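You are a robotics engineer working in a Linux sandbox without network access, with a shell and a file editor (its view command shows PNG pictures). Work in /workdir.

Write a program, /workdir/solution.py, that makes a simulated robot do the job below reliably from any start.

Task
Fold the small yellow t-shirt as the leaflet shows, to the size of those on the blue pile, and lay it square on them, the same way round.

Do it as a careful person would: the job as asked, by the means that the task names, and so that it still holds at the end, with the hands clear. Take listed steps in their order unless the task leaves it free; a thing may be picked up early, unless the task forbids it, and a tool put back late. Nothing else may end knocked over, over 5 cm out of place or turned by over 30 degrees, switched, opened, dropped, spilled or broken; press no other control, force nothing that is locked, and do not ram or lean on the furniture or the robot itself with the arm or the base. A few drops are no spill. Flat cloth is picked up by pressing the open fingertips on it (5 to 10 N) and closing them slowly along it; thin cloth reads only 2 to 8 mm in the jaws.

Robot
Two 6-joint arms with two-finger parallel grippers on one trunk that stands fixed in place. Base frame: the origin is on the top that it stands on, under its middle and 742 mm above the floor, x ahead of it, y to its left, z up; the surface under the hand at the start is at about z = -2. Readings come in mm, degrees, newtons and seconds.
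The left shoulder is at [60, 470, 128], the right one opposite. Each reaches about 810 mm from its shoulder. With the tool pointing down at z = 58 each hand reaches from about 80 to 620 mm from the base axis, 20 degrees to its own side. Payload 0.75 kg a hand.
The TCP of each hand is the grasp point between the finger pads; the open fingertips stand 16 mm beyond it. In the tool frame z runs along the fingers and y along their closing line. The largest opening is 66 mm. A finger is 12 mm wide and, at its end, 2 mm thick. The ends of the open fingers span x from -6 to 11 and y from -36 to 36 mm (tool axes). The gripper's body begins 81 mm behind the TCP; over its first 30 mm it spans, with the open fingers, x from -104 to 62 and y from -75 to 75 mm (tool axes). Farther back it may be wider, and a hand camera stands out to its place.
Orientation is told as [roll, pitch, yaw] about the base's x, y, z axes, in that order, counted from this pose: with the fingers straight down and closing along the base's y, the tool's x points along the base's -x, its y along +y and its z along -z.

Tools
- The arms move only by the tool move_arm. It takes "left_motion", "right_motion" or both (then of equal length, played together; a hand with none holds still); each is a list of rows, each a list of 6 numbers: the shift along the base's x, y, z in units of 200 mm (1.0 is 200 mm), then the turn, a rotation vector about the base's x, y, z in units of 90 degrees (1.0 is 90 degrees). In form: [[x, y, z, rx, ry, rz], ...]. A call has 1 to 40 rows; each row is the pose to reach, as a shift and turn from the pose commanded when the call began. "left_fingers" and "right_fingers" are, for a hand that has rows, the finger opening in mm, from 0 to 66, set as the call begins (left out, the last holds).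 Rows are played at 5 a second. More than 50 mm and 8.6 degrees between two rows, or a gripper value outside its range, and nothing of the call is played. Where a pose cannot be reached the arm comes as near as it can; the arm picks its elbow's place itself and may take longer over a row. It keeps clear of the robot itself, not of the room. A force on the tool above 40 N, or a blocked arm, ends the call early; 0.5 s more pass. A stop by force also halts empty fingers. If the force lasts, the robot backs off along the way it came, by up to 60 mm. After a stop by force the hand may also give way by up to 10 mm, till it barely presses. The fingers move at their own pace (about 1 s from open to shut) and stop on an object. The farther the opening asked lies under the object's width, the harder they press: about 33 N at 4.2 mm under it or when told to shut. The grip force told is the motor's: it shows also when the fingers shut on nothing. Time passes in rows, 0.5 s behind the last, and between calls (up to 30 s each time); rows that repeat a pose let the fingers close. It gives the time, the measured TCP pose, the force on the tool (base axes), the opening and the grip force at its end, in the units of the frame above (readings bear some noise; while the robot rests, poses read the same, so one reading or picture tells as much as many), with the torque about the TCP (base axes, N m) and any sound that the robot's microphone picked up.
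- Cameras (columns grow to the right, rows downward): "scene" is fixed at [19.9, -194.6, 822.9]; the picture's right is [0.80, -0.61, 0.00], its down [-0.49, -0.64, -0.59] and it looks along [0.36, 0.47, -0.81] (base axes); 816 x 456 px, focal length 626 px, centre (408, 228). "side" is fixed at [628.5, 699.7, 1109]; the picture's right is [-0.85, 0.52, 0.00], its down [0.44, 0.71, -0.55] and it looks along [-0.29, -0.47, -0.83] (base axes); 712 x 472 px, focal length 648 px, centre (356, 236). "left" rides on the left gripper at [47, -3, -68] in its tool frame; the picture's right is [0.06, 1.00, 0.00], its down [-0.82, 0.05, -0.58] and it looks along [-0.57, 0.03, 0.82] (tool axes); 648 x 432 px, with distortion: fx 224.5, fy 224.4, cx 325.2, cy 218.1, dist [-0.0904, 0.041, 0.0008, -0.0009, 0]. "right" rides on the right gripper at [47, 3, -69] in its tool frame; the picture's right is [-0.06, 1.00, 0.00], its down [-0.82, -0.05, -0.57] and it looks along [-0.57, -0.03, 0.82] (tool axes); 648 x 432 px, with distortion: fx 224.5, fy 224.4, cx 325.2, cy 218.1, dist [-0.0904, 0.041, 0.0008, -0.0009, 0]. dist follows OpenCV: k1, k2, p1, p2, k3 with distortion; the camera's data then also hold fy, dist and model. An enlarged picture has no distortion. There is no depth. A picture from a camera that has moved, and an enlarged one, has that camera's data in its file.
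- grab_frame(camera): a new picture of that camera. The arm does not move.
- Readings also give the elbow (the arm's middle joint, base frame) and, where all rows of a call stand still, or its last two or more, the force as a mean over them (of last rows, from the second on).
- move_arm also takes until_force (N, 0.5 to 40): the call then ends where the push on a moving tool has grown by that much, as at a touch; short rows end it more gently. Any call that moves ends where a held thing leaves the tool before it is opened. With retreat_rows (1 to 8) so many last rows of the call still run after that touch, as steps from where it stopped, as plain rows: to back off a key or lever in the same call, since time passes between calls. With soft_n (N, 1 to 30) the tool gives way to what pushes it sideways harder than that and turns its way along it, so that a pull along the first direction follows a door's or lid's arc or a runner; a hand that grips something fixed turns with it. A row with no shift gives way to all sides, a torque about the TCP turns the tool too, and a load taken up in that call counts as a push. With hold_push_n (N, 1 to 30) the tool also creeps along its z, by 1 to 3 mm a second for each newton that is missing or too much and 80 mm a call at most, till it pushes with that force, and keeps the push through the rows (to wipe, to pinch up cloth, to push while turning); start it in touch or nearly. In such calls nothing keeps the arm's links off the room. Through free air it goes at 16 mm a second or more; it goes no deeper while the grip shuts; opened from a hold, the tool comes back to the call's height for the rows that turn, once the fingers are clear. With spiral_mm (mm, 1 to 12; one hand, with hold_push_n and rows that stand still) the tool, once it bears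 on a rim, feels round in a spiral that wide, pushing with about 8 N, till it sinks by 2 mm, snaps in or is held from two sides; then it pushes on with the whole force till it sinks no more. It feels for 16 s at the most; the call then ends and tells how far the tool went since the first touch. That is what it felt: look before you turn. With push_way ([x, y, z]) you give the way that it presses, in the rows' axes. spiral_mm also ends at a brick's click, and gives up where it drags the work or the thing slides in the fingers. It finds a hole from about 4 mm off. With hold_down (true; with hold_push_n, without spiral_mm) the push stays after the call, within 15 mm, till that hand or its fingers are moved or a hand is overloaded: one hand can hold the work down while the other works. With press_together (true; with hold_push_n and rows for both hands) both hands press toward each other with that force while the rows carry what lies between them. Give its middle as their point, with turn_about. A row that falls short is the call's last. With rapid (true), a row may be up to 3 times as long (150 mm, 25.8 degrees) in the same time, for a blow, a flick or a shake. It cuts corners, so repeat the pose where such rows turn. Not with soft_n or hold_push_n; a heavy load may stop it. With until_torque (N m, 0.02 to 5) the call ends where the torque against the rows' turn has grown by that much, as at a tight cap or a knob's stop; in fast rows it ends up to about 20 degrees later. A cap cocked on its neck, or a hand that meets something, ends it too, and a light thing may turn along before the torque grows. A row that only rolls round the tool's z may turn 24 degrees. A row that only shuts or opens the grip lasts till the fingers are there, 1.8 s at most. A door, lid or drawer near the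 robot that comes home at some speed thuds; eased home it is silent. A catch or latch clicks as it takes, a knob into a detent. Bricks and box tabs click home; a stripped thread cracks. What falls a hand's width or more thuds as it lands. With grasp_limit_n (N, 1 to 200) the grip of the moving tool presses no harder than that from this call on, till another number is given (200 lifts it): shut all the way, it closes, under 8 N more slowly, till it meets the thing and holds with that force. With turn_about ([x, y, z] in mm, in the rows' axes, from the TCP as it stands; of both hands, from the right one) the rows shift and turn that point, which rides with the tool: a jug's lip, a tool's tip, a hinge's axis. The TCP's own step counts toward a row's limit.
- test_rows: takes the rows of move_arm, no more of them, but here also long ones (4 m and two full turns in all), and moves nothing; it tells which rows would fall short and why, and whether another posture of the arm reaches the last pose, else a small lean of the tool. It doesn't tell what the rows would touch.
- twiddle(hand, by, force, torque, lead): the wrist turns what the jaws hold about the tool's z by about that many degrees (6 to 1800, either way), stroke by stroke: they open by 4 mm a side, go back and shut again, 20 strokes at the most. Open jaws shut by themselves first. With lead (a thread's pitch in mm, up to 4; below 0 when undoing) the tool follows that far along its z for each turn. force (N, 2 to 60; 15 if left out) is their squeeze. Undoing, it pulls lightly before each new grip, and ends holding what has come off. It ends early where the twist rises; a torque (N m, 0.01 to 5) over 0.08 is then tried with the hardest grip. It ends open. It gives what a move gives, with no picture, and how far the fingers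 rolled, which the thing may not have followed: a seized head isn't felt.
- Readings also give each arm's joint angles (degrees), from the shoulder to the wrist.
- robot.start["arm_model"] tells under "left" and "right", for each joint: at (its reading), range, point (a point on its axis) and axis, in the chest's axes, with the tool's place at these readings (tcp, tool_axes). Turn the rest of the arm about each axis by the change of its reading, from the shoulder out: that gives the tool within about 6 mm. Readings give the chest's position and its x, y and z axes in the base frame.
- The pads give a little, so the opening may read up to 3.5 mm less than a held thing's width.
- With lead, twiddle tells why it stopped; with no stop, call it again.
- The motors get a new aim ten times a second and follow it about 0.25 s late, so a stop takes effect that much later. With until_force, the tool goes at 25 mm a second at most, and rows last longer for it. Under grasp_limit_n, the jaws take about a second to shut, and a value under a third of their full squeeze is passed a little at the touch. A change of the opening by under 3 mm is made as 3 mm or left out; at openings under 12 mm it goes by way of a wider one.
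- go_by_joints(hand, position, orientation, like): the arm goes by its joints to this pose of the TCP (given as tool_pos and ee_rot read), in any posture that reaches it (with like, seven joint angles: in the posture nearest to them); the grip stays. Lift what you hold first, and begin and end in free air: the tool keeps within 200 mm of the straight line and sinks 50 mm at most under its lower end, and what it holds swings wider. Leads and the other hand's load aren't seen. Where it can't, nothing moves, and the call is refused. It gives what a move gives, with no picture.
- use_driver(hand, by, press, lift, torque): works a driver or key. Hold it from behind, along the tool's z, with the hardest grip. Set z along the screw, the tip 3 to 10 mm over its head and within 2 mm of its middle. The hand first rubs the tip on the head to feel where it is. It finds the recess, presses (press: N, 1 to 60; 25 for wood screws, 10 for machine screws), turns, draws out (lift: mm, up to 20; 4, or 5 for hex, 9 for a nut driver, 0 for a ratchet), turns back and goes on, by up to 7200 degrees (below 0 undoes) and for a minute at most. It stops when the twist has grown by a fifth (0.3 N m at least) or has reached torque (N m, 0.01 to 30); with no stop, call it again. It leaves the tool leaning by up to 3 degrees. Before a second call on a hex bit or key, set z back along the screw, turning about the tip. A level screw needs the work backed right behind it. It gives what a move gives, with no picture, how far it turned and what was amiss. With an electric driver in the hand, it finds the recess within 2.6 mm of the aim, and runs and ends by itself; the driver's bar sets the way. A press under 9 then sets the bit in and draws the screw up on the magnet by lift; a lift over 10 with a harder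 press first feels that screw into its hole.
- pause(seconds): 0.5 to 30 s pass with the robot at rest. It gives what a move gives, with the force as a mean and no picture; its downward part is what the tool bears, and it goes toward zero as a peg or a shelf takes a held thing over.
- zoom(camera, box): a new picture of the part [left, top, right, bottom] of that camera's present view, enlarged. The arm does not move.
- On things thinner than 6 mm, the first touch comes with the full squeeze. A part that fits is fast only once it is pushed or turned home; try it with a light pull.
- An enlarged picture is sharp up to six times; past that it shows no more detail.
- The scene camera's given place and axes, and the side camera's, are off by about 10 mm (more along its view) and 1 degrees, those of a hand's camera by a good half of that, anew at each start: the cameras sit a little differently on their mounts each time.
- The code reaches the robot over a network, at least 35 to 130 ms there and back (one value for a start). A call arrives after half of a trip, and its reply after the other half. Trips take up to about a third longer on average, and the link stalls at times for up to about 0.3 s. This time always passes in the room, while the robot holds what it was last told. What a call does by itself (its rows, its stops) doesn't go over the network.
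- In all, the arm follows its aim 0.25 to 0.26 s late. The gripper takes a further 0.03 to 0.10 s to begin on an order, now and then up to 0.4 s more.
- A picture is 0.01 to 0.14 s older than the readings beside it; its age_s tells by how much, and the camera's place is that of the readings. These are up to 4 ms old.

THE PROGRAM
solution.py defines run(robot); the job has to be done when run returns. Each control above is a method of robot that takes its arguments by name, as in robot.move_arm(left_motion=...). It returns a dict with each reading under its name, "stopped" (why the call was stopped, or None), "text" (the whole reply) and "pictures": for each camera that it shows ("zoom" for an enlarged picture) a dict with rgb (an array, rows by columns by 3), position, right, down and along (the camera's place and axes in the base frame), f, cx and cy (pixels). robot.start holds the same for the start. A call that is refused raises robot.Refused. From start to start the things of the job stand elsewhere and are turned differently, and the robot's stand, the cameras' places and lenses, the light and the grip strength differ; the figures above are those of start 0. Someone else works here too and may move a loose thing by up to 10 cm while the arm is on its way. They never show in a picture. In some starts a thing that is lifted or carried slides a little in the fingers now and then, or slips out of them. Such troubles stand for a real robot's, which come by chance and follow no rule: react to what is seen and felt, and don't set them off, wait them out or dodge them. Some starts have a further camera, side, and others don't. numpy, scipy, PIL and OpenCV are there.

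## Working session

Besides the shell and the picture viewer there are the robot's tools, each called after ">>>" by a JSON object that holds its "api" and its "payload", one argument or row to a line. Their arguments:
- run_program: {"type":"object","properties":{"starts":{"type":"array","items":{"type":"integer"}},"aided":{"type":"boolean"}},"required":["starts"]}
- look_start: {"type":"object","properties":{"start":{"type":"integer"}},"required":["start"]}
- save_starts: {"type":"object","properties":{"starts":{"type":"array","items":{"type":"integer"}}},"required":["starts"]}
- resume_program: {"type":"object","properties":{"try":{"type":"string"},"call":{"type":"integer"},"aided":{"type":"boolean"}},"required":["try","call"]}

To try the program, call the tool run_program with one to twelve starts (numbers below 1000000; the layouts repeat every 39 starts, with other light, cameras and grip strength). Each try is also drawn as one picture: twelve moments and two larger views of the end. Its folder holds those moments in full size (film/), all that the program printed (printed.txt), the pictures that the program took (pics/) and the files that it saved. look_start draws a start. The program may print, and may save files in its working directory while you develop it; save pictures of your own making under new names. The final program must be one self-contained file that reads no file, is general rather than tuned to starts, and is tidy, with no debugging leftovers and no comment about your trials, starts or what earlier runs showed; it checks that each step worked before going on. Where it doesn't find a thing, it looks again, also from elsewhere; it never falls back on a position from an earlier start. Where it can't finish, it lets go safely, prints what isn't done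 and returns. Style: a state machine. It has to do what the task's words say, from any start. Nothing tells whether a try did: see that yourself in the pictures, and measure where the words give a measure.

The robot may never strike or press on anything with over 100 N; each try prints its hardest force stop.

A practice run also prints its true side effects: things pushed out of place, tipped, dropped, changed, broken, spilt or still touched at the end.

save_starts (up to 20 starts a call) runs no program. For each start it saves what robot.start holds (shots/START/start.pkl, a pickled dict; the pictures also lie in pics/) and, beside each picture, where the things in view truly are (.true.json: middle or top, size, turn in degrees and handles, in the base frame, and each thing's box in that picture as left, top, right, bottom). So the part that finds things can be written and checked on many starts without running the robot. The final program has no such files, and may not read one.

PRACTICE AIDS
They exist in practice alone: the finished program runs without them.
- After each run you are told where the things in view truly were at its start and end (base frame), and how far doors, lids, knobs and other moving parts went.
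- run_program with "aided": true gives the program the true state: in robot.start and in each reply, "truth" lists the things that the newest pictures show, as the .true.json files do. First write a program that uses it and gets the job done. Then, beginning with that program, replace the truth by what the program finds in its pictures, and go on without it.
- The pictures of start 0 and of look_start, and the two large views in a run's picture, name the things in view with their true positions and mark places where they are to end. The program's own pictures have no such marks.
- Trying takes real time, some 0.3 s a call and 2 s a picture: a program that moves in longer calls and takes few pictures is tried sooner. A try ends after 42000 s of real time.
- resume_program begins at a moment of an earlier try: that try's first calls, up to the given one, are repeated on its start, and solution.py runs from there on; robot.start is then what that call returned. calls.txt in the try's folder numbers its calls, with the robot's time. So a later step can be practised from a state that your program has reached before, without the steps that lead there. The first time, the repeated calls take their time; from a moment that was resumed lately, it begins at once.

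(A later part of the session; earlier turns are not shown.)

```bash
cd /workdir && sed -n 431,840p src/80_job.py
```

```text
        return self.spread(self.far_pairs()[:4])

    def spread_by_sleeves(self):
        return self.spread([self.sleeve_tips()])

    def spread(self, pairs):
        """Hangs the shirt between the first of these pairs of corners in reach and lays it down broadside."""
        def plan(option):
            grasps, place = option
            return self.plan_lift(grasps, place, min(norm(grasps["left"].point - grasps["right"].point) - 15, 420), SPREAD)

        try:
            paths, ridges, place = first_possible(plan, itertools.product(pairs, self.places["spread"][:8]))
        except NoWay:
            return self.string_out
        paths = self.pinch(paths, SPREAD.opening)
        self.hands.go({hand: [*path[:-1], 0.85 * path[-2] + 0.15 * path[-1]] for hand, path in paths.items()}, step=70)
        self.hands.draw_apart({hand: path[-1] for hand, path in paths.items()})
        return self.lay_down(place, ridges, min(self.hands.gap() + 2, SPREAD.gap), SPREAD)

    def lay_by_hem(self):
        """Hangs the shirt from the hem's corners and lays it flat, the same side up."""
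        cloth, hem, grasps = self.sight.cloth, self.hem, {}
        for hand in HANDS:
            side = SIDE[hand] * np.sign(hem.across[1])
            outward = unit(side * hem.across - hem.along)
            corner = cloth.farthest(outward, hem.place((0, side * HALF_HEM)), 45)
            grasps[hand] = Grasp(corner - 11 * outward, hem.angle + side * np.pi / 4)
        try:
            paths, ridges, place = first_possible(
                lambda place: self.plan_lift(grasps, place, FLAT.gap - 20, FLAT, 0.4 * hem.along), self.places["flat"][:5])
        except NoWay:
            return self.spread_by_sleeves
        paths = self.pinch(paths, FLAT.opening)
        gap = min(self.hands.gap() + 12, FLAT.gap)
        self.hands.go({hand: path[:-1] for hand, path in paths.items()}, step=70)
        return self.lay_down(place, ridges, gap, FLAT)

    # ------------------------------------------------------------ folding

    def arc(self, hand, start, end, fold, ridge):
        """Stops that take a pinched edge over from start to end."""
        half, level = (end - start) / 2, self.hands.level[hand]
        return [Stop(at_height(start + half * (1 - np.cos(angle)),
                               level + fold.height * angle / np.pi + (35 + fold.rise * norm(half)) * np.sin(angle)),
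                     ridge, 1.0, False, (0.6 * np.cos(angle) - 0.3) * unit(half)) for angle in between(0, np.pi, 8)]

    def share_out(self, points, way, opening):
        """Joint paths for the easiest way to share out these points among the hands."""
        plans = []
        for hands in itertools.permutations(HANDS, len(points)):
            try:
                paths, cost = self.hands.plan_anew({hand: way(hand, point) for hand, point in zip(hands, points)}, opening)
            except NoWay:
                continue
            plans.append((cost, {hand: paths[hand] for hand in hands}))
        if not plans:
            raise NoWay("the hands cannot get at the shirt where it lies")
        return min(plans, key=lambda plan: plan[0])[1]

    def plan_fold(self, moves, way, fold):
        ridge = bearing(normal(way))
        paths = self.share_out(moves, lambda hand, move: [
            self.on_cloth(hand, Grasp(move.start, ridge), move.strict),
            *self.arc(hand, move.start, move.end, fold, ridge)], fold.opening)
        return paths, dict(zip(paths, moves))

    def fold_over(self, options, way, fold):
        """Folds the cloth that way by the first of these sets of moves that is in reach.

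        A sleeve comes farther with an outstretched arm and with a thick pinch, so the hand then stops sooner.
        One that is pinched askew does not turn over: it is laid in doubled, and simply let go.
        """
        hands = self.hands
        paths, moves = first_possible(lambda moves: self.plan_fold(moves, way, fold), options)
        self.pinch(paths, fold.opening)
        arcs, askew = {}, [hand for hand in moves if moves[hand].sleeve and abs(heading(hands.ridge(hand)) @ way) > 0.64]
        for hand, move in moves.items():
            miss = hands.tips(hand)[:2] - move.start
            reach, thickness = norm(move.start - SHOULDER[hand][:2]), min(self.arms.opening(hand), 5)
            sooner = 60 if hand in askew else move.sleeve * (0.13 * (reach - 450) + 9 * (thickness - 3))
            arcs[hand] = self.arc(hand, move.start + miss, move.end + miss - (2 * (miss @ way) + sooner) * way,
                                  fold._replace(height=fold.height + 8 * (hand in askew)), hands.ridge(hand))
        hands.go(hands.plan_on(arcs), step=35)
        hands.settle({hand: stops[-1].point for hand, stops in arcs.items()})
        hands.let_uncurl([hand for hand in paths if hand not in askew], fold.release, way)
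        if askew:
            hands.let_go(askew)

    def draw(self, now, goal, low, high):
        """Draws what lies between these corners of a frame to the goal, pressed at two places of its leading edge."""
        middle = (low + high) / 2
        way = unit(now.local(goal.place(middle)) - middle)
        rim = along_polyline([low, (high[0], low[1]), high, (low[0], high[1]), low], 4)
        ahead, aside = (rim - middle) @ way, (rim - middle) @ normal(way)
        frames = [Frame(x[:2], x[2]) for x in np.linspace(
            [*now.place(middle), now.angle], [*goal.place(middle), now.angle + wrap(goal.angle - now.angle)], 4)]

        track = np.stack([frame.place(rim - middle) for frame in frames], 1)
        ahead -= 8 * (short_of(35, self.room.low, track) + short_of(30, self.room.tall, track))

        def plan(back):
            spots = [rim[np.argmax(ahead - 4 * abs(aside - side * max(64, 0.76 * aside.max())))] - middle - back * way
                     for side in (1, -1)]
            return self.share_out(spots, lambda hand, spot: [
                self.on_cloth(hand, Grasp(frame.place(spot + k * np.sign(spot @ normal(way)) * normal(way)),
                                          frame.angle + bearing(way)), 0.2) for k, frame in enumerate(frames)], 36)

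        self.hands.drag(first_possible(plan, (0, 35)), 36)

    def make_way(self, need, worth=0.7):
        """Draws the shirt to where the next step has more room, if there is such a place."""
        goal = self.room.better(self.hem, need, worth)
        if goal is None:
            return False
        try:
            self.draw(self.hem, goal, need.body.min(0) + (25, 28), need.body.max(0) - (50, 28))
        except NoWay:
            return False
        self.hem = goal
        return True

    def pile_side(self):
        return np.sign(self.hem.local(self.pile.frame.origin)[1])

    def cuff(self, side):
        """Where to pinch the sleeve's end, clear of the things around it."""
        cloth = self.sight.cloth
        u, v = self.hem.local(cloth.rim).T
        room = ROOM.sample(np.minimum(self.room.tall, self.room.low + 10), cloth.rim)
        return cloth.inside(cloth.rim[np.argmax(side * v - 0.2 * abs(u - 335)
                                                - 1.5 * np.maximum(0, 22 - room))], 10)

    def neck(self, frame):
        """How far to the side of this frame, which lies at the hem, the neck is; None if its notch does not show."""
        aside, likeness = find_neck(self.sight.cloth, frame)
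        return aside if likeness > 0.72 and self.overhang() < 25 else None

    def overhang(self):
        """How far the collar reaches beyond the table's edge."""
        return self.far_edge.local(self.hem.place((SHIRT_LENGTH, 0)))[0]

    def middle_line(self):
        """Where across the hem's frame the strip is to have its middle, near the hem and at the sleeves."""
        if not self.folded:
            return 0.0, self.neck(self.hem) or 0.0
        side = self.folded[0]
        u, v = self.hem.local(self.sight.cloth.rim).T
        return [side * np.clip((side * v)[abs(u - at) < 15].max(initial=0) - self.pile.width / 2 + less, -25, 25)
                for at, less in ((50, 6), (335, 3))]

    def fold_side(self):
        """Folds one side in by the hem's corner and the cuff, beginning with the side next to the pile."""
        self.undone = "the sides are not folded in"
        cloth, hem = self.sight.cloth, self.hem
        side = -self.folded[0] if self.folded else self.pile_side()
        low, high = self.middle_line()

        def over(point, middle, upward, share):
            u, v = hem.local(point)
            return point, hem.place((u + upward, middle + side * share * self.pile.width - (v - middle) / 2))

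        corner = Move(*over(cloth.inside(hem.place((28, side * HALF_HEM)), 8), low, -4, 0.79), strict=20)
        cuffs = [Move(*over(point, high, 10, 0.63), sleeve=True)
                 for point in np.linspace(self.cuff(side), hem.place((335, side * 150)), 4)]
        self.fold_over([[cuff, corner] for cuff in cuffs], -side * hem.across, SIDE_FOLD)
        self.folded.append(side)
        return self.check_side

    def find_folded(self):
        """Finds the shirt's frame anew from its creases and its straight edges."""
        cloth = self.look(7)
        rim = [along_polyline([(0, -60), (0, 60)], 12)]
        for side in (1, -1):
            v, end = (self.pile.width / 2, 380) if side in self.folded else (HALF_HEM + 3, 220)
            rim.append(along_polyline([(20, side * v), (end, side * v)], 12))
        self.hem, depths = cloth.fit(self.hem, np.concatenate(rim), 1.0)
        if np.median(abs(depths)) > 8:
            raise Trouble("the side did not fold straight")
        return cloth

    def check_side(self):
        cloth = self.find_folded()
        u, v = self.hem.local(cloth.rim).T
        if (self.folded[-1] * v).max() > self.pile.width / 2 + 22 and self.steps[-4:].count(self.tuck_in) < 2:
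            return self.tuck_in
        if len(self.folded) == 2 and abs(self.neck(self.hem) or 0) > 17:
            return self.assess
        if self.make_way(NEED_OF_HEM if len(self.folded) == 2 else need_of_side(-self.folded[0], True)):
            self.find_folded()
        return self.fold_hem if len(self.folded) == 2 else self.fold_side

    def tuck_in(self):
        """Lays in what still sticks out on the side just folded."""
        cloth, side = self.sight.cloth, self.folded[-1]
        point = cloth.inside(cloth.rim[np.argmax(side * self.hem.local(cloth.rim)[:, 1])], 8)
        u = self.hem.local(point)[0]
        end = self.hem.place((325, -35 * side) if u > 270 else (u, 35 * side))
        self.fold_over([[Move(point, end)]], -side * self.hem.across, SIDE_FOLD)
        return self.check_side

    def fold_hem(self):
        """Takes the hem up to the collar, so far that the packet gets the pile's length.

        The shirt slips toward the lifted hem, unless its collar hangs over the table's edge.
        """
        self.undone = "the hem is not folded up"
        cloth, hem, moves = self.sight.cloth, self.hem, []
        u, v = hem.local(cloth.rim).T
        at_hem, at_collar = np.r_[v[u < 25], 0], np.r_[v[abs(u - 360) < 10], 0]
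        half, slip = np.clip(np.ptp(at_hem) / 2 - 16, 58, 68), 16 * (self.overhang() < 0)
        far = np.clip(u.max(), 424, 436) + 374 - slip - 2 * self.pile.length
        for side in (1, -1):
            start = cloth.inside(hem.place((0, (at_hem.min() + at_hem.max()) / 2 + side * half)), 9)
            end = far - hem.local(start)[0], (at_collar.min() + at_collar.max()) / 2 + side * (half + 4)
            moves.append(Move(start, hem.place(end)))
        self.fold_over([moves], hem.along, HEM_FOLD)
        self.make_way(NEED_OF_PACKET)
        return self.check_packet

    def check_packet(self):
        """On the table the packet is a little longer and narrower than it will be on the pile."""
        self.undone = "the shirt is not folded to the pile's size"
        self.look_at_pile()
        self.packet = fit_block(self.look(10), self.hem.angle)
        return self.carry_to_pile if self.off_size(12, -4) < 14 + self.rounds / 6 else self.assess

    def off_size(self, longer=4, wider=5):
        """How far the packet is from being square and this much larger than the pile's top."""
        packet, pile = self.packet, self.pile
        return max(abs(packet.length - longer - pile.length), abs(packet.width - wider - pile.width), 1.6 * packet.bulge)

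    # ------------------------------------------------------------ laying it on the pile

    def carry_stops(self, packet, held):
        """Stops that hang the packet up by these two places of its frame and lay it on the pile the other side up."""
        pile, top, frame = self.pile.frame, self.pile_top, packet.frame
        left = np.sign(frame.across[1])
        first, last = leftward(left * frame.across), leftward(-left * pile.across)
        (hang, off), (uneven, gap) = np.mean(held, 0), held[0] - held[1]
        gap, ridges, high, stops = max(122, abs(gap) - 3), dict.fromkeys(HANDS, 0.0), top + hang + 35, []
        for share in (0.15, 0.45, 0.75, 1):
            stops.append(abreast(frame.place((hang - 0.7 * hang * share ** 1.5, off)), first, gap, high * share,
                                 ridges, 2.0, (0.8 * share - 0.6) * frame.along))
        touch, lie = np.array([-21, 7 * np.sign(pile.local((0, 0))[1]) - off]), np.array([hang, -off])
        begin, end = frame.place((0.3 * hang, off)), pile.place(touch)
        for x in between([*begin, first], [*end, last], 5):
            clear_of_mast = np.sqrt(max(0, 1 - (x[1] / 210) ** 2)) * 150
            stops.append(abreast(np.array([max(x[0], clear_of_mast or x[0]), x[1]]), x[2], gap, high, ridges, 2.0,
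                                 -0.5 * pile.along))
        for share in np.linspace(0, 1, 8):
            z = top + hang - 5 - (hang - 43) * share ** 1.25
            stops.append(abreast(pile.place(touch + share * (lie - touch)), last, gap, z, ridges, 3.0, -0.6 * pile.along))
        for pair, lying in zip(stops, np.r_[np.zeros(9), np.linspace(0, 1, 8)]):
            for hand, stop in pair.items():
                sag = self.hands.level[hand] - self.planner.table + give(hand, stop.point) / 2 - 4
                stop.point[:] += SIDE[hand] * uneven / 2 * at_height(lying * pile.along, 1 - lying) + sag * UP
        return by_hand(stops)

    def carry_to_pile(self):
        """Hangs the packet from all layers of its collar end, which keeps its folds shut, and lays it on the pile."""
        self.undone = "the shirt is not on the pile"
        hands, packet, frame = self.hands, self.packet, self.packet.frame
        past_hem = max(55, 2 * packet.length - 395)
        opening = min(past_hem, OPEN)
        u, v = frame.local(self.sight.cloth.rim).T

        def plan(across):
            held = np.array([(u[abs(v - place) < 8].max(initial=packet.length - 35) + 6 - past_hem, place)
                             for place in np.sign(frame.across[1]) * np.array(across)])
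            grips = {hand: Stop(at_height(frame.place(place + (opening / 2, 0)), hands.level[hand] + 4),
                                frame.angle + np.pi / 2, 3.0, True, slope=-0.15 * frame.along)
                     for hand, place in zip(HANDS, held)}
            ways = self.carry_stops(packet, held)
            return hands.plan_anew({hand: [grips[hand]._replace(yaw=way[0].yaw), *way] for hand, way in ways.items()},
                                   opening)[0]

        paths = first_possible(plan, [(64, -64), (69, -69), (40, -70), (70, -40)])
        paths = hands.pinch(paths, opening, dict.fromkeys(HANDS, -frame.along))
        ways = self.carry_stops(packet, frame.local([
            hands.tips(hand) + opening / 2 * hands.jaws_toward(hand, -frame.along) for hand in HANDS]))
        for begin, end, step in ((0, 10, 45), (10, 17, 30)):
            hands.go({hand: [shifted(hand, q, stop.point - forward(hand, q)[0])
                             for q, stop in zip(path[begin:end], ways[hand][begin:])]
                      for hand, path in paths.items()}, step=step)
            hands.settle({hand: way[end - 1].point for hand, way in ways.items()}, 3)
        hands.let_uncurl(HANDS, OPEN, self.pile.frame.along)
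        return self.check_pile

    def check_pile(self):
        """Measures the shirt on the pile and chooses what is still to be put right."""
        view, z = self.view_of_pile(), self.pile_top + 20
        self.sight = Sight(Outline(MAP, convex(self.shirt_in([view], z)[0])), mosaic([view], MAP, z), [view])
        self.set_pile(pile_under(view, self.pile, self.pile_top))
        self.undone = "the shirt is not folded neatly"
        pile, packet = with_rim(self.pile), fit_block(self.sight.cloth, self.pile.frame.angle)
        self.packet, since = packet, self.steps_since(self.carry_to_pile)
        if not self.print_shows() or self.off_size() > 35:
            return self.take_off
        if self.uncurl not in since:
            return self.uncurl
        if self.off_size() > 15 or abs(find_collar(self.sight.image, packet)) > 18:
            return self.take_off
        self.undone = "the shirt does not lie square on the pile"
        off = pile.frame.local(corners_of(packet)) - pile.frame.local(corners_of(pile))
        short, aside = off[:2].mean(0)
        tolerance, tries = (14, 1) if short < -3 else (10, 2)
        if abs(off).max() > tolerance and max(short, abs(aside)) > 4 and since.count(self.square_up) < tries:
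            return self.square_up
        if abs(off).max() > 16:
            return self.take_off
        self.undone = None
        return self.finish

    def on_packet(self, local, slope):
        """A stop for pressing on the shirt on the pile with the jaws lengthwise."""
        frame = self.packet.frame
        return Stop(at_height(frame.place(local), self.pile_top + 12), frame.angle + np.pi / 2, 3.0, True,
                    slope=slope * frame.along)

    def uncurl(self):
        """Holds the chest down with one finger of each hand and strokes the collar end flat with the other."""
        hands, along = self.hands, self.packet.frame.along
        paths = first_possible(
            lambda across: self.share_out(across, lambda hand, v: [self.on_packet((self.packet.length - 58, v), 0.17)], 40),
            [(60, -60), (0,), (45,), (-45,)])
        hands.press({hand: path[0] for hand, path in paths.items()}, 12)
        hands.keep_one_finger(paths, OPEN, along)
        self.arms.play({hand: [shifted(hand, self.arms.joints(hand), at_height(on * along, rise))
                               for on, rise in ((0, 15), (10, 35), (15, 70))] for hand in paths})
        return self.check_pile

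    def square_up(self):
        """Takes the shirt by its folded end, or over the pile if that end hangs down, and draws it to the pile's end."""
        hands, frame, pile = self.hands, self.packet.frame, with_rim(self.pile)
        short = pile.frame.local(frame.origin)[0]
        inset = 24 - short if short < -3 else 12
        paths = first_possible(
            lambda across: self.share_out([across], lambda hand, v: [self.on_packet((inset, v), 0.0)], 36),
            (0, 30, -30, 55, -55))
        hands.press({hand: path[0] for hand, path in paths.items()}, 36)
        hands.keep_one_finger(paths, 0, frame.along)
        shift = pile.frame.place((min((pile.length - self.packet.length) / 2, short), 0)) - frame.origin
        goals = {hand: hands.tips(hand) + at_height(shift, 14.0) for hand in paths}
        hands.nudge({hand: (give(hand, goal) + 16) * UP for hand, goal in goals.items()})
        hands.settle(goals, 4)
        hands.let_uncurl(paths, 40, -frame.along)
        return self.check_pile

    def take_off(self):
        """Lifts the shirt straight up off the pile by a corner of its collar end, to fold it anew."""
        if self.steps.count(self.carry_to_pile) >= MOST_LAYINGS or self.rounds > MOST_ROUNDS - 14:
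            return self.finish
        tips = sorted(corners_of(self.packet)[2:], key=lambda tip: abs(tip[1]))
        return self.hang_from([Grasp(self.sight.cloth.inside(tip, 30), self.packet.frame.angle) for tip in tips], 330)

    # ------------------------------------------------------------ ending

    def put_down(self):
        """Lets the shirt hang from one hand, lays it on the free part of the table and gets the hands clear."""
        hands = self.hands
        holders = sorted((hand for hand in hands.holding if self.arms.opening(hand) >= 0.5),
                         key=lambda hand: SIDE[hand] * self.pile.frame.origin[1])[:1]
        hands.holding = set(holders)
        hands.let_go([hand for hand in HANDS if hand not in holders])
        for hand in holders:
            hands.travel({OTHER[hand]: [parked(OTHER[hand])]})
            hands.go(first_possible(lambda place: hands.plan_on(
                {hand: self.rope_stops(hand, hands.tips(hand) + 30 * UP, 0.0, place)}), self.places["rope"][:4]), step=70)
            hands.let_go([hand])

    def recover(self, state, trouble):
        """Lets go safely after a step has failed, and names the state that takes a new look."""
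        print("%s: %s" % (state.__name__, str(trouble)[:80]))
        try:
            self.put_down()
        except (Trouble, self.robot.Refused):
            self.hands.holding = set()
            with contextlib.suppress(self.robot.Refused):
                self.arms.play({hand: [shifted(hand, self.arms.joints(hand), 40 * UP)] for hand in HANDS}, 30)
        if state == self.finish:
            return self.finish if self.steps.count(state) < 3 else None
        if not self.places:
            return self.look_around if self.failures < 3 else None
        if self.failures > MOST_FAILURES:
            return self.finish
        if state in (self.make_room, self.check_packet, self.check_pile) and self.failures < 2:
            return state
        return self.check_pile if state in (self.uncurl, self.square_up) else self.assess

    def finish(self):
        """Puts the leaflet back where it stood and takes the hands clear."""
        if self.leaflet_home:
            self.look_at_leaflet()
            self.slide_leaflet(self.leaflet_home)
            if norm(self.leaflet.origin - self.leaflet_home.origin) > 25:
                raise Trouble("the leaflet is not back in its place")
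            self.leaflet_home = None
        self.hands.travel({hand: [parked(hand)] for hand in HANDS}, OPEN)


def run(robot):
    Job(robot).run()
```

```bash
cd /workdir && cat src/70_hands.py src/75_places.py
```

```text
# ---------------------------------------------------------------- what the hands can do

# The way of a hand that lets a fold go: share of the opening along the jaws, way onward, and rise.
UNCURLING = [(0.25, 0, 2), (0.5, 0, 4), (0.5, 3, 6), (0.5, 20, 22), (0.5, 25, 55)]


def parked(hand):
    return inverse(hand, np.array([280, SIDE[hand] * 420, 260.0]), tool_axes(-SIDE[hand] * 0.3))


def looking(hand, target, distance, yaw):
    """Joints with which the hand's camera has the target in the middle of its clear view."""
    for lean in sorted(np.arange(-30, 60, 3) * DEG, key=abs):
        axes = tool_axes(yaw, lean, azimuth(hand, target))
        q = inverse(hand, target - axes @ ([47, 0, -84] + distance * np.array([-0.14, 0, 0.99])), axes)
        if joint_room(q) > 0.08:
            return q
    raise NoWay("the camera cannot be brought there")


def give(hand, point):
    """How far the soft arm has to aim beyond a surface to press on it with about 8 N."""
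    return norm(point[:2] - SHOULDER[hand][:2]) / 48


def between(first, last, count):
    return np.linspace(first, last, count + 1)[1:]


class Hands:
    """Travels, looks, pinches cloth, carries it and lets it go."""

    def __init__(self, robot):
        self.arms, self.planner = Arms(robot), Planner()
        self.holding, self.level, self.fingers, self.white = set(), {}, {}, {}

    def joints(self):
        return {hand: self.arms.joints(hand) for hand in HANDS}

    def tips(self, hand):
        return self.arms.pose(hand)[0]

    def ridge(self, hand):
        """The bearing of the ridge of cloth between the jaws."""
        return bearing(self.arms.aim(hand)[1][:, 1]) - np.pi / 2

    def go(self, paths, fingers=None, **options):
        """Plays joint paths; returns whether they ended at the force asked for."""
        fault = self.arms.play(paths, fingers, **options)
        if fault and ("until_force" not in options or "left the tool" in fault or "reach" in fault):
            raise Trouble(fault)
        for hand in self.holding:
            if self.arms.opening(hand) < 0.5:
                raise Trouble("the %s hand holds nothing" % hand)
        return bool(fault)

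    def nudge(self, shifts, fingers=None, **options):
        return self.go({hand: [shifted(hand, self.arms.joints(hand), shift)]
                        for hand, shift in shifts.items()}, fingers, **options)

    def travel(self, ways, fingers=None):
        """Takes empty hands through free air to the first joints of their ways, and on along these."""
        start = self.joints()
        paths = self.planner.free_way(start, {**start, **{hand: way[0] for hand, way in ways.items()}})
        self.go({hand: [*paths[hand][1:], *way[1:]] for hand, way in ways.items()}, fingers, step=90)
        for hand in ways:
            self.arms.hangs_free(hand)

    def plan_on(self, ways):
        now = self.joints()
        return self.planner.plan(ways, now, {hand: now[hand] for hand in HANDS if hand not in ways})[0]

    def plan_anew(self, ways, opening):
        return self.planner.plan(ways, {}, {hand: parked(hand) for hand in HANDS if hand not in ways}, opening)

    def view(self, hand):
        view = self.arms.view(hand)
        view.clear, view.white = ~grown(self.fingers[hand], 4), self.white[hand]
        return view

    def hover(self, postures, opening):
        """Brings hands above these postures, parks an idle one, and gives what each lags by."""
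        ways = {hand: [parked(hand)] * 2 for hand in HANDS if hand not in self.holding}
        ways.update({hand: [shifted(hand, q, height * UP) for height in (80, 35)] for hand, q in postures.items()})
        self.travel(ways, dict.fromkeys(postures, opening))
        return {hand: (forward(hand, q)[0] - self.tips(hand)) * [1, 1, 0] for hand, q in postures.items()}

    def press(self, postures, opening):
        """Sets the open fingertips down at these postures till they press with 5 N or a little more."""
        lag = self.hover(postures, opening)
        depth = {hand: give(hand, self.tips(hand)) for hand in postures}
        self.go({hand: [shifted(hand, q, lag[hand] + z * UP) for z in (18, 9, 4, 5 - depth[hand])]
                 for hand, q in postures.items()})
        for _ in range(16):
            light = [hand for hand in postures if self.arms.force(hand)[2] < 5]
            if not light:
                return
            self.nudge({hand: -0.4 * depth[hand] * UP for hand in light})
        raise Trouble("the fingers feel nothing under them")

    def pinch(self, paths, opening, inward):
        """Pinches up cloth at the beginning of the paths, or farther inward; gives the rest of the paths."""
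        empty = list(paths)
        for deeper in (0, 11, 24):
            self.press({hand: shifted(hand, paths[hand][0], at_height(deeper * inward[hand], 0.0))
                        for hand in empty}, opening)
            if self.arms.play({hand: [self.arms.joints(hand)] for hand in empty}, 0, hold_push_n=5):
                self.nudge(dict.fromkeys(empty, 0), 0)
            else:
                for hand in empty:
                    self.arms.pressed(hand, give(hand, self.tips(hand)))
            self.holding |= {hand for hand in empty if self.arms.opening(hand) >= 0.7}
            empty = [hand for hand in empty if hand not in self.holding]
            if not empty:
                return {hand: path[1:] for hand, path in paths.items()}
            self.nudge(dict.fromkeys(empty, 45 * UP))
        self.nudge(dict.fromkeys(paths, 15 * UP))
        self.let_go(paths)
        raise Trouble("the pinch caught nothing")

    def drag(self, paths, opening):
        """Presses the fingertips on the cloth and keeps them pressed along the paths."""
        self.press({hand: path[0] for hand, path in paths.items()}, opening)
        beyond = {hand: self.arms.aim(hand)[0] - forward(hand, path[0])[0] for hand, path in paths.items()}
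        self.go({hand: [shifted(hand, q, beyond[hand]) for q in path[1:]] for hand, path in paths.items()},
                step=14, hold_push_n=2)
        for hand in paths:
            self.arms.pressed(hand, 0.6 * give(hand, self.tips(hand)))
        self.nudge(dict.fromkeys(paths, 70 * UP))

    def settle(self, goals, rounds=2):
        """Makes up for what the soft arms have fallen short of these places by."""
        for _ in range(rounds):
            misses = {hand: (goal - self.tips(hand)) * [1, 1, 0.6] for hand, goal in goals.items()}
            misses = {hand: miss for hand, miss in misses.items() if norm(miss) > 8 / rounds}
            if misses:
                self.nudge(misses)

    def let_go(self, hands, opening=30.0):
        self.holding -= set(hands)
        self.nudge(dict.fromkeys(hands, 0), opening)
        self.go({hand: [shifted(hand, self.arms.joints(hand), rise * UP - 6 * self.arms.aim(hand)[1][:, 2])
                        for rise in (15, 60)] for hand in hands})

    def jaws_toward(self, hand, way):
        jaws = self.arms.aim(hand)[1][:, 1]
        return np.sign(jaws[:2] @ way) * jaws

    def keep_one_finger(self, hands, opening, way):
        """Changes the opening and moves that way by half as much, so that one finger stays where it presses."""
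        change = max(abs(opening - self.arms.opening(hand)) for hand in hands)
        self.go({hand: [shifted(hand, self.arms.joints(hand), share * change / 2 * self.jaws_toward(hand, way))
                        for share in between(0.25, 1, round(change / 20))] for hand in hands}, opening)

    def let_uncurl(self, hands, opening, away):
        """Opens with one finger going up and the other away, so that the doubled edge can spring straight."""
        self.holding -= set(hands)
        self.nudge(dict.fromkeys(hands, 0), 16)
        paths, widths = {}, {}
        for hand in hands:
            now, jaws = self.arms.joints(hand), self.jaws_toward(hand, away)
            wanted = min(6, self.planner.clearance(hand, body(hand, now, 32)) - 1)
            for widths[hand], room in ((opening, 1), (32, 1), (32, 0.5), (32, 0.25), (32, 0)):
                paths[hand] = [shifted(hand, now, at_height(room * (part * jaws[:2] + on * away), part * abs(jaws[2]) + rise))
                               for part, on, rise in np.multiply(UNCURLING, [widths[hand], 1, 1])]
                if self.planner.clearance(hand, body(hand, np.array(paths[hand]), widths[hand])).min() > wanted:
                    break
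        if self.arms.play(paths, widths):
            self.nudge(dict.fromkeys(hands, 50 * UP))

    def middle(self):
        return (self.tips("left") + self.tips("right"))[:2] / 2

    def gap(self):
        return norm((self.tips("left") - self.tips("right"))[:2])

    def draw_apart(self, postures):
        """Goes toward these postures till the cloth between the hands is taut."""
        for _ in range(3):
            if not self.go({hand: [q] for hand, q in postures.items()}, step=12, until_force=5.5):
                return
            apart = unit(self.tips("left") - self.tips("right"))
            self.nudge({hand: SIDE[hand] * 6 * apart for hand in HANDS})
            if (self.arms.force("right") - self.arms.force("left")) @ apart > 9:
                return



# ---------------------------------------------------------------- where there is room for the shirt

# A place for the shirt: the frame at the middle of the edge that the hands hold, pointing into the
# cloth, the sign of v on the left hand's side, and how awkward the place is.
Place = namedtuple("Place", "frame left cost")

# What a step needs of the table, in the shirt's frame: points that have to lie free, points that had
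# better lie free, pairs of points that the two hands pinch at once, how far from a shoulder the two may
# be, the hands' room around them, how far ahead of the robot's mast they have to be, and pairs of
# points where the hands let go.
Need = namedtuple("Need", "body loose pairs far room ahead ends", defaults=((610, 610), 36, 20, ()))
ROOM = Grid((-200, -700), (700, 700), 4.0)


def covering(half, side=None):
    """Points on and within this half of a rim, on one side or on both."""
    rim = along_polyline([(half[0][0], 0), *half, (half[-1][0], 0)], 25)
    points = np.concatenate([rim, *(rim[::2] * [1, share] for share in (0.15, 0.45, 0.72))])
    return points * [1, side] if side else both_sides(points)


def need_of_side(side, other_folded):
    body = np.r_[covering(HALF_BODY, side), covering(HALF_STRIP if other_folded else HALF_BODY, -side)]
    sleeve = along_polyline(SLEEVE, 25) * [1, side]
    if other_folded:
        return Need(body, sleeve, [np.array([(28, 147), (335, 225)]) * [1, side]], (580, 665))
    return Need(body, both_sides(sleeve), [np.array([(28, 147), (335, 200)]) * [1, side]])


NEED_OF_HEM = Need(covering(HALF_STRIP), HALF_STRIP, [both_sides((9, 64))],
                   room=42, ahead=30, ends=[both_sides((380, 68))])
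NEED_OF_PACKET = Need(covering(np.maximum(HALF_STRIP, [205, 0])), HALF_STRIP[1:], [both_sides((400, 64))],
                      room=70, ahead=105)


def free_room(boxes, table):
    """For each cell of the room's map, how far it is from where the boxes stand on the table."""
    points = at_height(ROOM.xy, table + 6)
    distance = np.minimum.reduce([box_distance(box, points) for box in boxes])
    return np.maximum(distance, 0) - ROOM.cell * ndimage.distance_transform_edt(distance <= 0)


def short_of(margin, field, points):
    """By how much the room falls short of the margin at the worst point of each set."""
    cells = np.clip((points - ROOM.low) / ROOM.cell + 0.5, 0, np.subtract(ROOM.shape, 1)).astype(int)
    return np.maximum(0, margin - field[cells[..., 0], cells[..., 1]].min(-1))


def stretch(pairs, near, far):
    """How far pairs of points, for the left and the right hand, lie outside this range from the shoulders."""
    reach = norm(pairs - [SHOULDER[hand][:2] for hand in HANDS])
    return (np.maximum(0, near - reach) + np.maximum(0, reach - far) / 2).sum(-1)


class Places:
    """Weighs the ways in which the shirt could lie on the table."""

    def __init__(self, planner, far_edge):
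        plates = [box for box in ROBOT_PARTS if box.half[2] < 20]
        self.robot = np.minimum(free_room([box for box in ROBOT_PARTS if box.half[2] >= 20], planner.table),
                                ROOM.xy[..., 0] + 80)
        self.leaflet, self.pile = (free_room([planner.things[name]], planner.table) for name in ("leaflet", "pile"))
        self.hard = np.minimum(self.robot, self.leaflet)
        self.tall = np.minimum(self.hard, self.pile)
        self.low = np.minimum(free_room(plates, planner.table), -far_edge.local(ROOM.xy)[..., 0])

    def awkward(self, need, origins, angle):
        """How badly the need is met with the shirt's frame at each of these origins."""
        body, loose, *pairs = (origins[:, None] + Frame((0, 0), angle).place(points)
                               for points in (need.body, need.loose, *need.pairs))
        cost = ((short_of(15, self.robot, body) / 14) ** 2 + (short_of(18, self.leaflet, body) / 14) ** 2
                + (short_of(20, self.pile, body) / 11) ** 2 + (short_of(10, self.tall, loose) / 25) ** 2
                + (short_of(0, self.low, body) / 50) ** 2)
        for pair in pairs:
            cost += ((short_of(30, self.tall, pair) / 12) ** 2 + (short_of(need.room, self.hard, pair) / 12) ** 2
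                     + (short_of(35, self.low, pair) / 20) ** 2 + (short_of(need.ahead, ROOM.xy[..., 0], pair) / 20) ** 2
                     + (np.minimum(*(stretch(pair[:, ::k], 240, need.far[::k]) for k in (1, -1))) / 28) ** 2)
        for pair in (origins[:, None] + Frame((0, 0), angle).place(points) for points in need.ends):
            cost += (np.minimum(stretch(pair, 230, 620), stretch(pair[:, ::-1], 230, 620)) / 28) ** 2
        return cost

    def best(self, need, held, track, track_room, angles):
        """Places from good to bad to lay the shirt at, holding it high at one point and low along a track."""
        places, origins = [], Grid((0, -280), (530, 290), 12.0).xy.reshape(-1, 2)
        for angle in angles * DEG:
            turned, cost = Frame((0, 0), angle), self.awkward(need, origins, angle)
            for left in [left for left in (1, -1) if left * turned.across[1] > -0.01]:
                high, *lows = (origins[:, None] + turned.place(both_sides(point)[::left]) for point in (held, *track))
                total = (cost + 0.5 * turned.across[0] ** 2 + (origins[:, 1] / 700) ** 2
                         + (stretch(high, 220, 620) / 35) ** 2 + np.max([
                             (stretch(low, 185, 680) / 12) ** 2 + (short_of(35, self.low, low) / 20) ** 2
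                             + (short_of(30, self.tall, low) / 30) ** 2 + (short_of(track_room, self.hard, low) / 8) ** 2
                             for low in lows], 0))
                places.append(Place(Frame(origins[total.argmin()], angle), left, total.min()))
        return sorted(places, key=lambda place: place.cost)

    def for_rope(self):
        body = covering([(-100, 235), (0, 270), (100, 235)])
        return self.best(Need(body, body[:1], [both_sides((u, 235)) for u in (-40, 40)]),
                         (0, 0), [(0, 235)], 36, np.arange(0, 360, 7.5))

    def for_spread(self, collar_far):
        """The free edge comes to lie on the side where the hem is wanted, with some room for the yoke."""
        loose = both_sides([(0, 255), (65, 210), (-45, 150), (-65, 100), (-85, 50), (-85, 0)])
        return self.best(Need(covering([(-15, 180), (320, 170)]), loose, [both_sides((270, 148))]),
                         (300, 235), [(5, 235), (45, 235), (85, 235)], 70, np.arange(-45, 46, 5) + 180 * collar_far)

    def for_flat(self, collar_far, pile_left):
        need = need_of_side(1 if collar_far == pile_left else -1, False)
        return self.best(need._replace(pairs=[*need.pairs, both_sides((8, 145))]), (SHIRT_LENGTH, 145), [(8, 145)], 0,
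                         np.arange(-30, 31, 5) + 180 * (not collar_far))

    def better(self, frame, need, worth):
        """The frame to draw the shirt to for the next step, or None if that gains less than it is worth."""
        shifts = Grid((-160, -240), (161, 241), 8.0).xy.reshape(-1, 2)
        middle, cloth = need.body.mean(0), np.r_[need.body, need.loose]
        rubbing = short_of(8, self.tall, frame.place(cloth))
        best = (self.awkward(need, frame.origin[None], frame.angle)[0] - worth, None)
        for twist in np.arange(-30, 31, 5) * DEG:
            turned = Frame(frame.place(middle), frame.angle + twist)
            half_way = shifts[:, None] / 2 + Frame(turned.origin, frame.angle + twist / 2).place(cloth - middle)
            origins = turned.place(-middle) + shifts
            cost = (self.awkward(need, origins, turned.angle) + norm(shifts) / 200 + abs(twist)
                    + (np.maximum(0, abs(twist) - norm(shifts) / 300) / 0.08) ** 2
                    + (max(0, abs(turned.along[1]) - 0.45) / 0.15) ** 2
                    + (np.maximum(0, short_of(8, self.tall, half_way) - rubbing) / 8) ** 2)
            best = min(best, (cost.min(), Frame(origins[cost.argmin()], turned.angle)), key=lambda found: found[0])
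        return best[1]
```

```bash
cd /workdir && cat src/60_cloth.py src/65_room.py
```

```text
# ---------------------------------------------------------------- the shirt's shape

# The flat shirt in its own frame: u runs from the hem to the collar, v across from the middle.
HALF_HEM, SHIRT_LENGTH = 155.0, 425.0
HALF_BODY = np.array([(0, HALF_HEM), (375, HALF_HEM), (SHIRT_LENGTH, 50)])
HALF_STRIP = np.array([(0, 90), (408, 90), (SHIRT_LENGTH, 50)])
HALF_COLLAR = np.array([(415, 0), (416, 18), (427, 50), (412, 76)])
SLEEVE = np.array([(245, HALF_HEM), (243, 205), (318, 252), (375, HALF_HEM)])


class Frame:
    """A place and a direction on the table."""

    def __init__(self, origin, angle):
        self.origin, self.angle = np.array(origin, float), angle
        self.along, self.across = heading(angle), normal(heading(angle))

    def place(self, local):
        return self.origin + np.asarray(local, float) @ [self.along, self.across]

    def local(self, xy):
        return (np.asarray(xy)[..., :2] - self.origin) @ np.transpose([self.along, self.across])


def along_polyline(corners, step):
    corners = np.asarray(corners, float)
    return np.concatenate([np.linspace(a, b, 1 + int(norm(a - b) / step), endpoint=False)
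                           for a, b in zip(corners, corners[1:])])


def both_sides(half):
    half = np.atleast_2d(half)
    return np.r_[half, half * [1, -1]]


class Outline:
    """What a thing covers of the table."""

    def __init__(self, grid, mask):
        self.grid, self.mask = grid, mask
        self.points = grid.xy[mask]
        self.area = len(self.points) * grid.cell ** 2
        inside, outside = (cv2.distanceTransform(np.uint8(part), cv2.DIST_L2, 5) for part in (mask, ~mask))
        self.field = cv2.GaussianBlur(inside - outside - (mask - 0.5), (0, 0), 1) * grid.cell
        contour = max(cv2.findContours(np.uint8(mask), cv2.RETR_EXTERNAL, cv2.CHAIN_APPROX_NONE)[0], key=len)
        self.rim = grid.place(contour[:, 0])
        self.bends = grid.place(cv2.approxPolyDP(contour, 7 / grid.cell, True)[:, 0])

    def core(self):
        return np.average(self.points, 0, self.field[self.mask] ** 4)

    def depth(self, xy):
        """How far inside the outline these places lie."""
        return self.grid.sample(self.field, xy)

    def inward(self, tip, reach=40):
        """The way into the cloth from a place on its rim, and the share of the cloth around that place."""
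        near = self.points[norm(self.points - tip) < reach]
        return unit(near.mean(0) - tip), len(near) * self.grid.cell ** 2 / (np.pi * reach ** 2)

    def farthest(self, way, around, reach):
        near = self.rim[norm(self.rim - around) < max(reach, norm(self.rim - around).min() + 5)]
        return near[np.argmax(near @ way)]

    def inside(self, near, inset):
        """The place this far inside the rim, where the rim is nearest."""
        edge = self.rim[norm(self.rim - near).argmin()]
        return edge + inset * self.inward(edge, 20)[0]

    def tips(self):
        """The outline's corners, each with the share of cloth around it."""
        shares = [self.inward(bend)[1] for bend in self.bends]
        return [(bend, share) for bend, share in zip(self.bends, shares) if share < 0.43]

    def fit(self, frame, rim, stiffness=10.0):
        """Moves the frame so that these points of its own, a little sheared or widened, lie on the rim.

        Gives the frame and the points' depths.
        """
        def misfit(x):
            bent = rim + np.outer(rim[:, 1], x[3:]) / HALF_HEM
            return np.r_[self.depth(Frame(frame.origin + x[:2], frame.angle + x[2] / 200).place(bent)),
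                         np.tile(x[3:], 20) * stiffness / 10]
        x = least_squares(misfit, np.zeros(5), loss="cauchy", f_scale=3, max_nfev=30).x
        return Frame(frame.origin + x[:2], frame.angle + x[2] / 200), misfit(x)[:len(rim)]


def find_hem(cloth):
    """The frame of the straight end that looks most like the hem, and how well it does (0 to 1)."""
    sides = [along_polyline([(5, side * HALF_HEM), (125, side * HALF_HEM)], 10) for side in (1, -1)]
    end = along_polyline([(0, 5 - HALF_HEM), (0, HALF_HEM)], 10)
    best = (None, 0.0)
    for (a, _), (b, _) in itertools.permutations(cloth.tips(), 2):
        frame = Frame((a + b) / 2, bearing(normal(b - a)))
        if not 250 < norm(a - b) < 345 or cloth.depth(frame.place((80, 0))) < 30:
            continue
        frame, depths = cloth.fit(frame, np.concatenate([*sides, end]), 1.0)
        parts = np.split(np.exp(-(depths / 10) ** 2), [len(sides[0]), 2 * len(sides[0])])
        u, v = frame.local(cloth.rim).T
        beyond = np.maximum(-u, abs(v) - HALF_HEM)[u < 125].max(initial=0)
        likeness = np.prod([part.mean() for part in parts]) ** (1 / 3) * np.exp(-(beyond / 55) ** 4)
        best = max(best, (frame, likeness), key=lambda found: found[1])
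    return best


def find_neck(cloth, hem):
    """How far to the side of the hem's frame the collar's notch lies, and how well the outline fits it (0 to 1)."""
    rim = both_sides(along_polyline(HALF_COLLAR, 7))
    tried = np.array(list(itertools.product(range(-30, 21, 2), range(-40, 41, 2), np.linspace(-0.2, 0.2, 9))))[:, None]
    points = rim + tried[..., :2] + tried[..., 2:] * np.outer(rim[:, 1], (1, 0))
    likeness = np.exp(-(cloth.depth(hem.place(points)) / 3) ** 2).mean(1)
    return tried[likeness.argmax(), 0, 1], likeness.max()


# A folded thing: the frame at the middle of its square end, its size, and how far its outline is off square.
Block = namedtuple("Block", "frame length width bulge dent")


def middle_of(block):
    return block.frame.place((block.length / 2, 0))


def corners_of(block):
    return block.frame.place([(u, side * block.width / 2) for u in (0, block.length) for side in (1, -1)])


def fit_block(outline, angle):
    """Measures a folded shirt whose collar points about that way."""
    frame = Frame(outline.points.mean(0), angle)
    for _ in range(4):
        u, v = frame.local(outline.rim).T
        band = (u > u.min() + 25) & (u < u.max() - 45) & (abs(v) > 40)
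        sides = [band & (v * sign > 0) for sign in (1, -1)]
        if min(side.sum() for side in sides) < 10:
            raise Trouble("it has no straight sides")
        slope = np.mean([theilslopes(v[side][::3], u[side][::3])[0] for side in sides])
        frame = Frame(frame.origin, frame.angle + slope)
    left, right = (np.median(v[side]) for side in sides)
    foot = (u < 0) & (v < left - 20) & (v > right + 20)
    if not foot.any():
        raise Trouble("it has no straight end")
    end = np.median(u[foot])
    beyond = np.maximum.reduce([v - left, right - v, end - u])
    return Block(Frame(frame.place((end, (left + right) / 2)), frame.angle), u.max() - end, left - right,
                 beyond.max(), -beyond[band | foot].min())


# ---------------------------------------------------------------- the other things on the table

MAP = Grid((-180, -520), (600, 560), 1.5)
CARD_LEAN, CARD_HALF_WIDTH, CARD_HEIGHT = 28 * DEG, 210.0, 265.0


def middle_of_drawings(views, frame, table):
    """Where along the leaflet's foot its row of yellow drawings has its middle."""
    across, up = np.meshgrid(np.arange(-550, 550, 2.0), np.arange(160, 260, 2.0))
    face = at_height(frame.place(np.stack([up * np.sin(CARD_LEAN), across], -1)), table + up * np.cos(CARD_LEAN))
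    yellow, seen = 0, 0
    for view in views:
        image, clear = view.colours_at(face)
        yellow, seen = yellow + (is_yellow(image) & clear), seen + clear
    drawn = across[0, (yellow > 0.5 * seen + 0.6).sum(0) > 2]
    return (drawn[0] + drawn[-1]) / 2 if len(drawn) and abs(np.ptp(drawn) - 378) < 35 else np.inf


def find_leaflet(views, points, table):
    """The frame at the middle of the leaflet's foot, pointing to its back, from points on its print."""
    height = points[:, 2] - table
    points = points[(height > 12) & (height < CARD_HEIGHT) & (points[:, 0] > 250) & (norm(points) < 900)]
    setback, high = (points[:, 2] - table) * np.tan(CARD_LEAN), points[:, 2] > table + 60
    if high.sum() < 30:
        return None
    votes = []
    for angle in np.arange(-50, 50) * DEG:
        feet = np.sort((points[:, :2] @ heading(angle) - setback)[high])
        counts = np.searchsorted(feet, feet + 12) - np.arange(len(feet))
        votes.append((counts.max(), angle, feet[counts.argmax()] + 6))
    _, angle, foot = max(votes)
    frame = Frame(foot * heading(angle), angle)
    u, v = frame.local(points).T
    middle = middle_of_drawings(views, frame, table) - 10
    on_card = (abs(u - setback) < 10) & (abs(v - middle) < CARD_HALF_WIDTH)
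    if on_card.sum() < 50 or np.ptp(points[on_card, 2]) < 80:
        return None
    slope, shift = np.polyfit(v[on_card], (u - setback)[on_card], 1)
    return Frame(frame.place((shift + slope * middle, middle)), angle - slope)


def leaflet_box(frame, table):
    axes = spin(2, frame.angle) @ spin(1, CARD_LEAN)
    return Box(at_height(frame.origin, table) + axes @ [60, 0, 150], axes, (60, CARD_HALF_WIDTH + 10, 155))


def find_pile(views, z, before=None):
    """The pile's top as a block, from views that have the whole of it between them."""
    blue, seen = 0, 0
    for view in views:
        image, clear = view.colours(MAP, z)
        blue, seen = blue + (is_blue(image) & clear), seen + clear
    mask = ndimage.binary_fill_holes(largest_part(grown(grown(grown(blue > 0.7 * seen, 2), -5), 3)))
    if not 25000 < mask.sum() * MAP.cell ** 2 < 70000:
        return None
    outline = Outline(MAP, mask)
    corners = cv2.boxPoints(cv2.minAreaRect(np.float32(outline.rim)))
    frame = Frame(corners.mean(0), bearing(max(np.diff(corners, axis=0), key=norm)))
    if before:
        return fit_block(outline, frame.angle + np.pi * (frame.along @ before.frame.along < 0))
    u, v = frame.local(outline.points).T
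    shade = np.log(mosaic(views, MAP, z)[..., 2] + 0.02)
    lines = abs(cv2.GaussianBlur(shade, (0, 0), 1.5) - cv2.GaussianBlur(shade, (0, 0), 4))[mask]

    def collar_signs(depth):
        """The collar's end has sloping shoulders, and the collar's seams show near it."""
        return np.log(lines[(depth > 18) & (depth < 60) & (abs(v) < 50)].mean()) - 2 * np.log((depth < 16).sum())

    turned = collar_signs(u - u.min()) > collar_signs(u.max() - u)
    return fit_block(outline, frame.angle + np.pi * turned)


def with_rim(pile):
    """The pile with the rounded rim that lies around its top."""
    return pile._replace(frame=Frame(pile.frame.place((-2.5, 0)), pile.frame.angle), length=pile.length + 5, width=pile.width + 5)


def height_of(block, points):
    """The height of a folded thing's top, from the points in space that lie on it."""
    u, v = block.frame.local(points).T
    on_top = (u > 15) & (u < block.length - 25) & (abs(v) < block.width / 2 - 15) & (abs(points[:, 2] - 50) < 50)
    return np.median(points[on_top, 2]) if on_top.sum() >= 5 else None


def pile_under(view, pile, z):
    """Where the pile has got to under the shirt, from what still shows of its rim."""
    image, clear = view.colours(MAP, z)
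    shirt = convex(largest_part(grown(is_yellow(image) & clear, -1)))
    rim = Outline(MAP, largest_part(grown(grown(shirt | is_blue(image) & clear, 3), -3))).rim[::3]
    shows = Outline(MAP, shirt).depth(rim) < -5

    def moved(x):
        return Frame(Frame(middle_of(pile) + x[:2], pile.frame.angle + x[2] / 100).place((-pile.length / 2, 0)),
                     pile.frame.angle + x[2] / 100)

    def misfit(x):
        u, v = moved(x).local(rim).T
        depth = np.minimum.reduce([u, pile.width / 2 - abs(v), pile.length - 0.35 * abs(abs(v) - 48) - u])
        return np.r_[np.where(shows, depth, np.maximum(depth, 0)), np.tile(x / 8, 200)]

    return pile._replace(frame=moved(least_squares(misfit, np.zeros(3), loss="soft_l1", f_scale=3).x))


def find_collar(image, block):
    """How far from a folded shirt's middle the dark arcs of its collar lie."""
    shade = np.log(image[..., 0] + 0.02)
    dark = np.clip(cv2.GaussianBlur(shade, (0, 0), 3) - cv2.GaussianBlur(shade, (0, 0), 0.8), -0.04, 0.04) / 0.04
    dark *= grown(is_yellow(image), -2)
    tried = np.array(list(itertools.product(range(-14, 15, 2), range(-44, 45, 2), range(36, 57, 5), range(42, 59, 4))))
    arc = heading(np.linspace(115, 245, 21) * DEG).T
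    plainness = np.mean([MAP.sample(dark, block.frame.place(tried[:, None, :2] + (block.length, 0)
                                                            + (tried[:, None, 2:] - band) * arc))
                         for band in (0, 11)], (0, 2))
    return tried[plainness.argmax(), 1]


def convex(mask):
    if not mask.any():
        raise Trouble("the shirt is not found")
    return MAP.fill(cv2.convexHull(np.float32(MAP.xy[mask]))[:, 0])


def pile_box(pile, top):
    return Box(at_height(middle_of(pile), top - 50), spin(2, pile.frame.angle), (pile.length / 2 + 3, pile.width / 2 + 5, 50))


def find_far_edge(views, table):
    """The frame, pointing outward, on the straight line ahead across which the colour changes most."""
    grid = Grid((200, -420), (680, 420), 3.0)
    image = mosaic(views, grid, table)
    bare = ~grown(is_yellow(image) | is_blue(image) | (image.sum(-1) < 0.1), 4)
    xy, colours, steps = grid.xy[bare], np.log(image[bare] + 0.02), []
    colours += 3 * (colours - colours.mean(1, keepdims=True))
    for angle in np.arange(-25, 26) * DEG:
        strips = np.clip((xy @ heading(angle) - 340) / 3, 0, 90).astype(int)
        means = np.array([np.bincount(strips, channel, 91) for channel in colours.T]) / (np.bincount(strips, None, 91) + 1)
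        step = norm((means[:, 5:-1] - means[:, 1:-5]).T)
        steps.append((step.max(), angle, 350 + 3 * step.argmax()))
    _, angle, distance = max(steps)
    return Frame(distance * heading(angle), angle)
```

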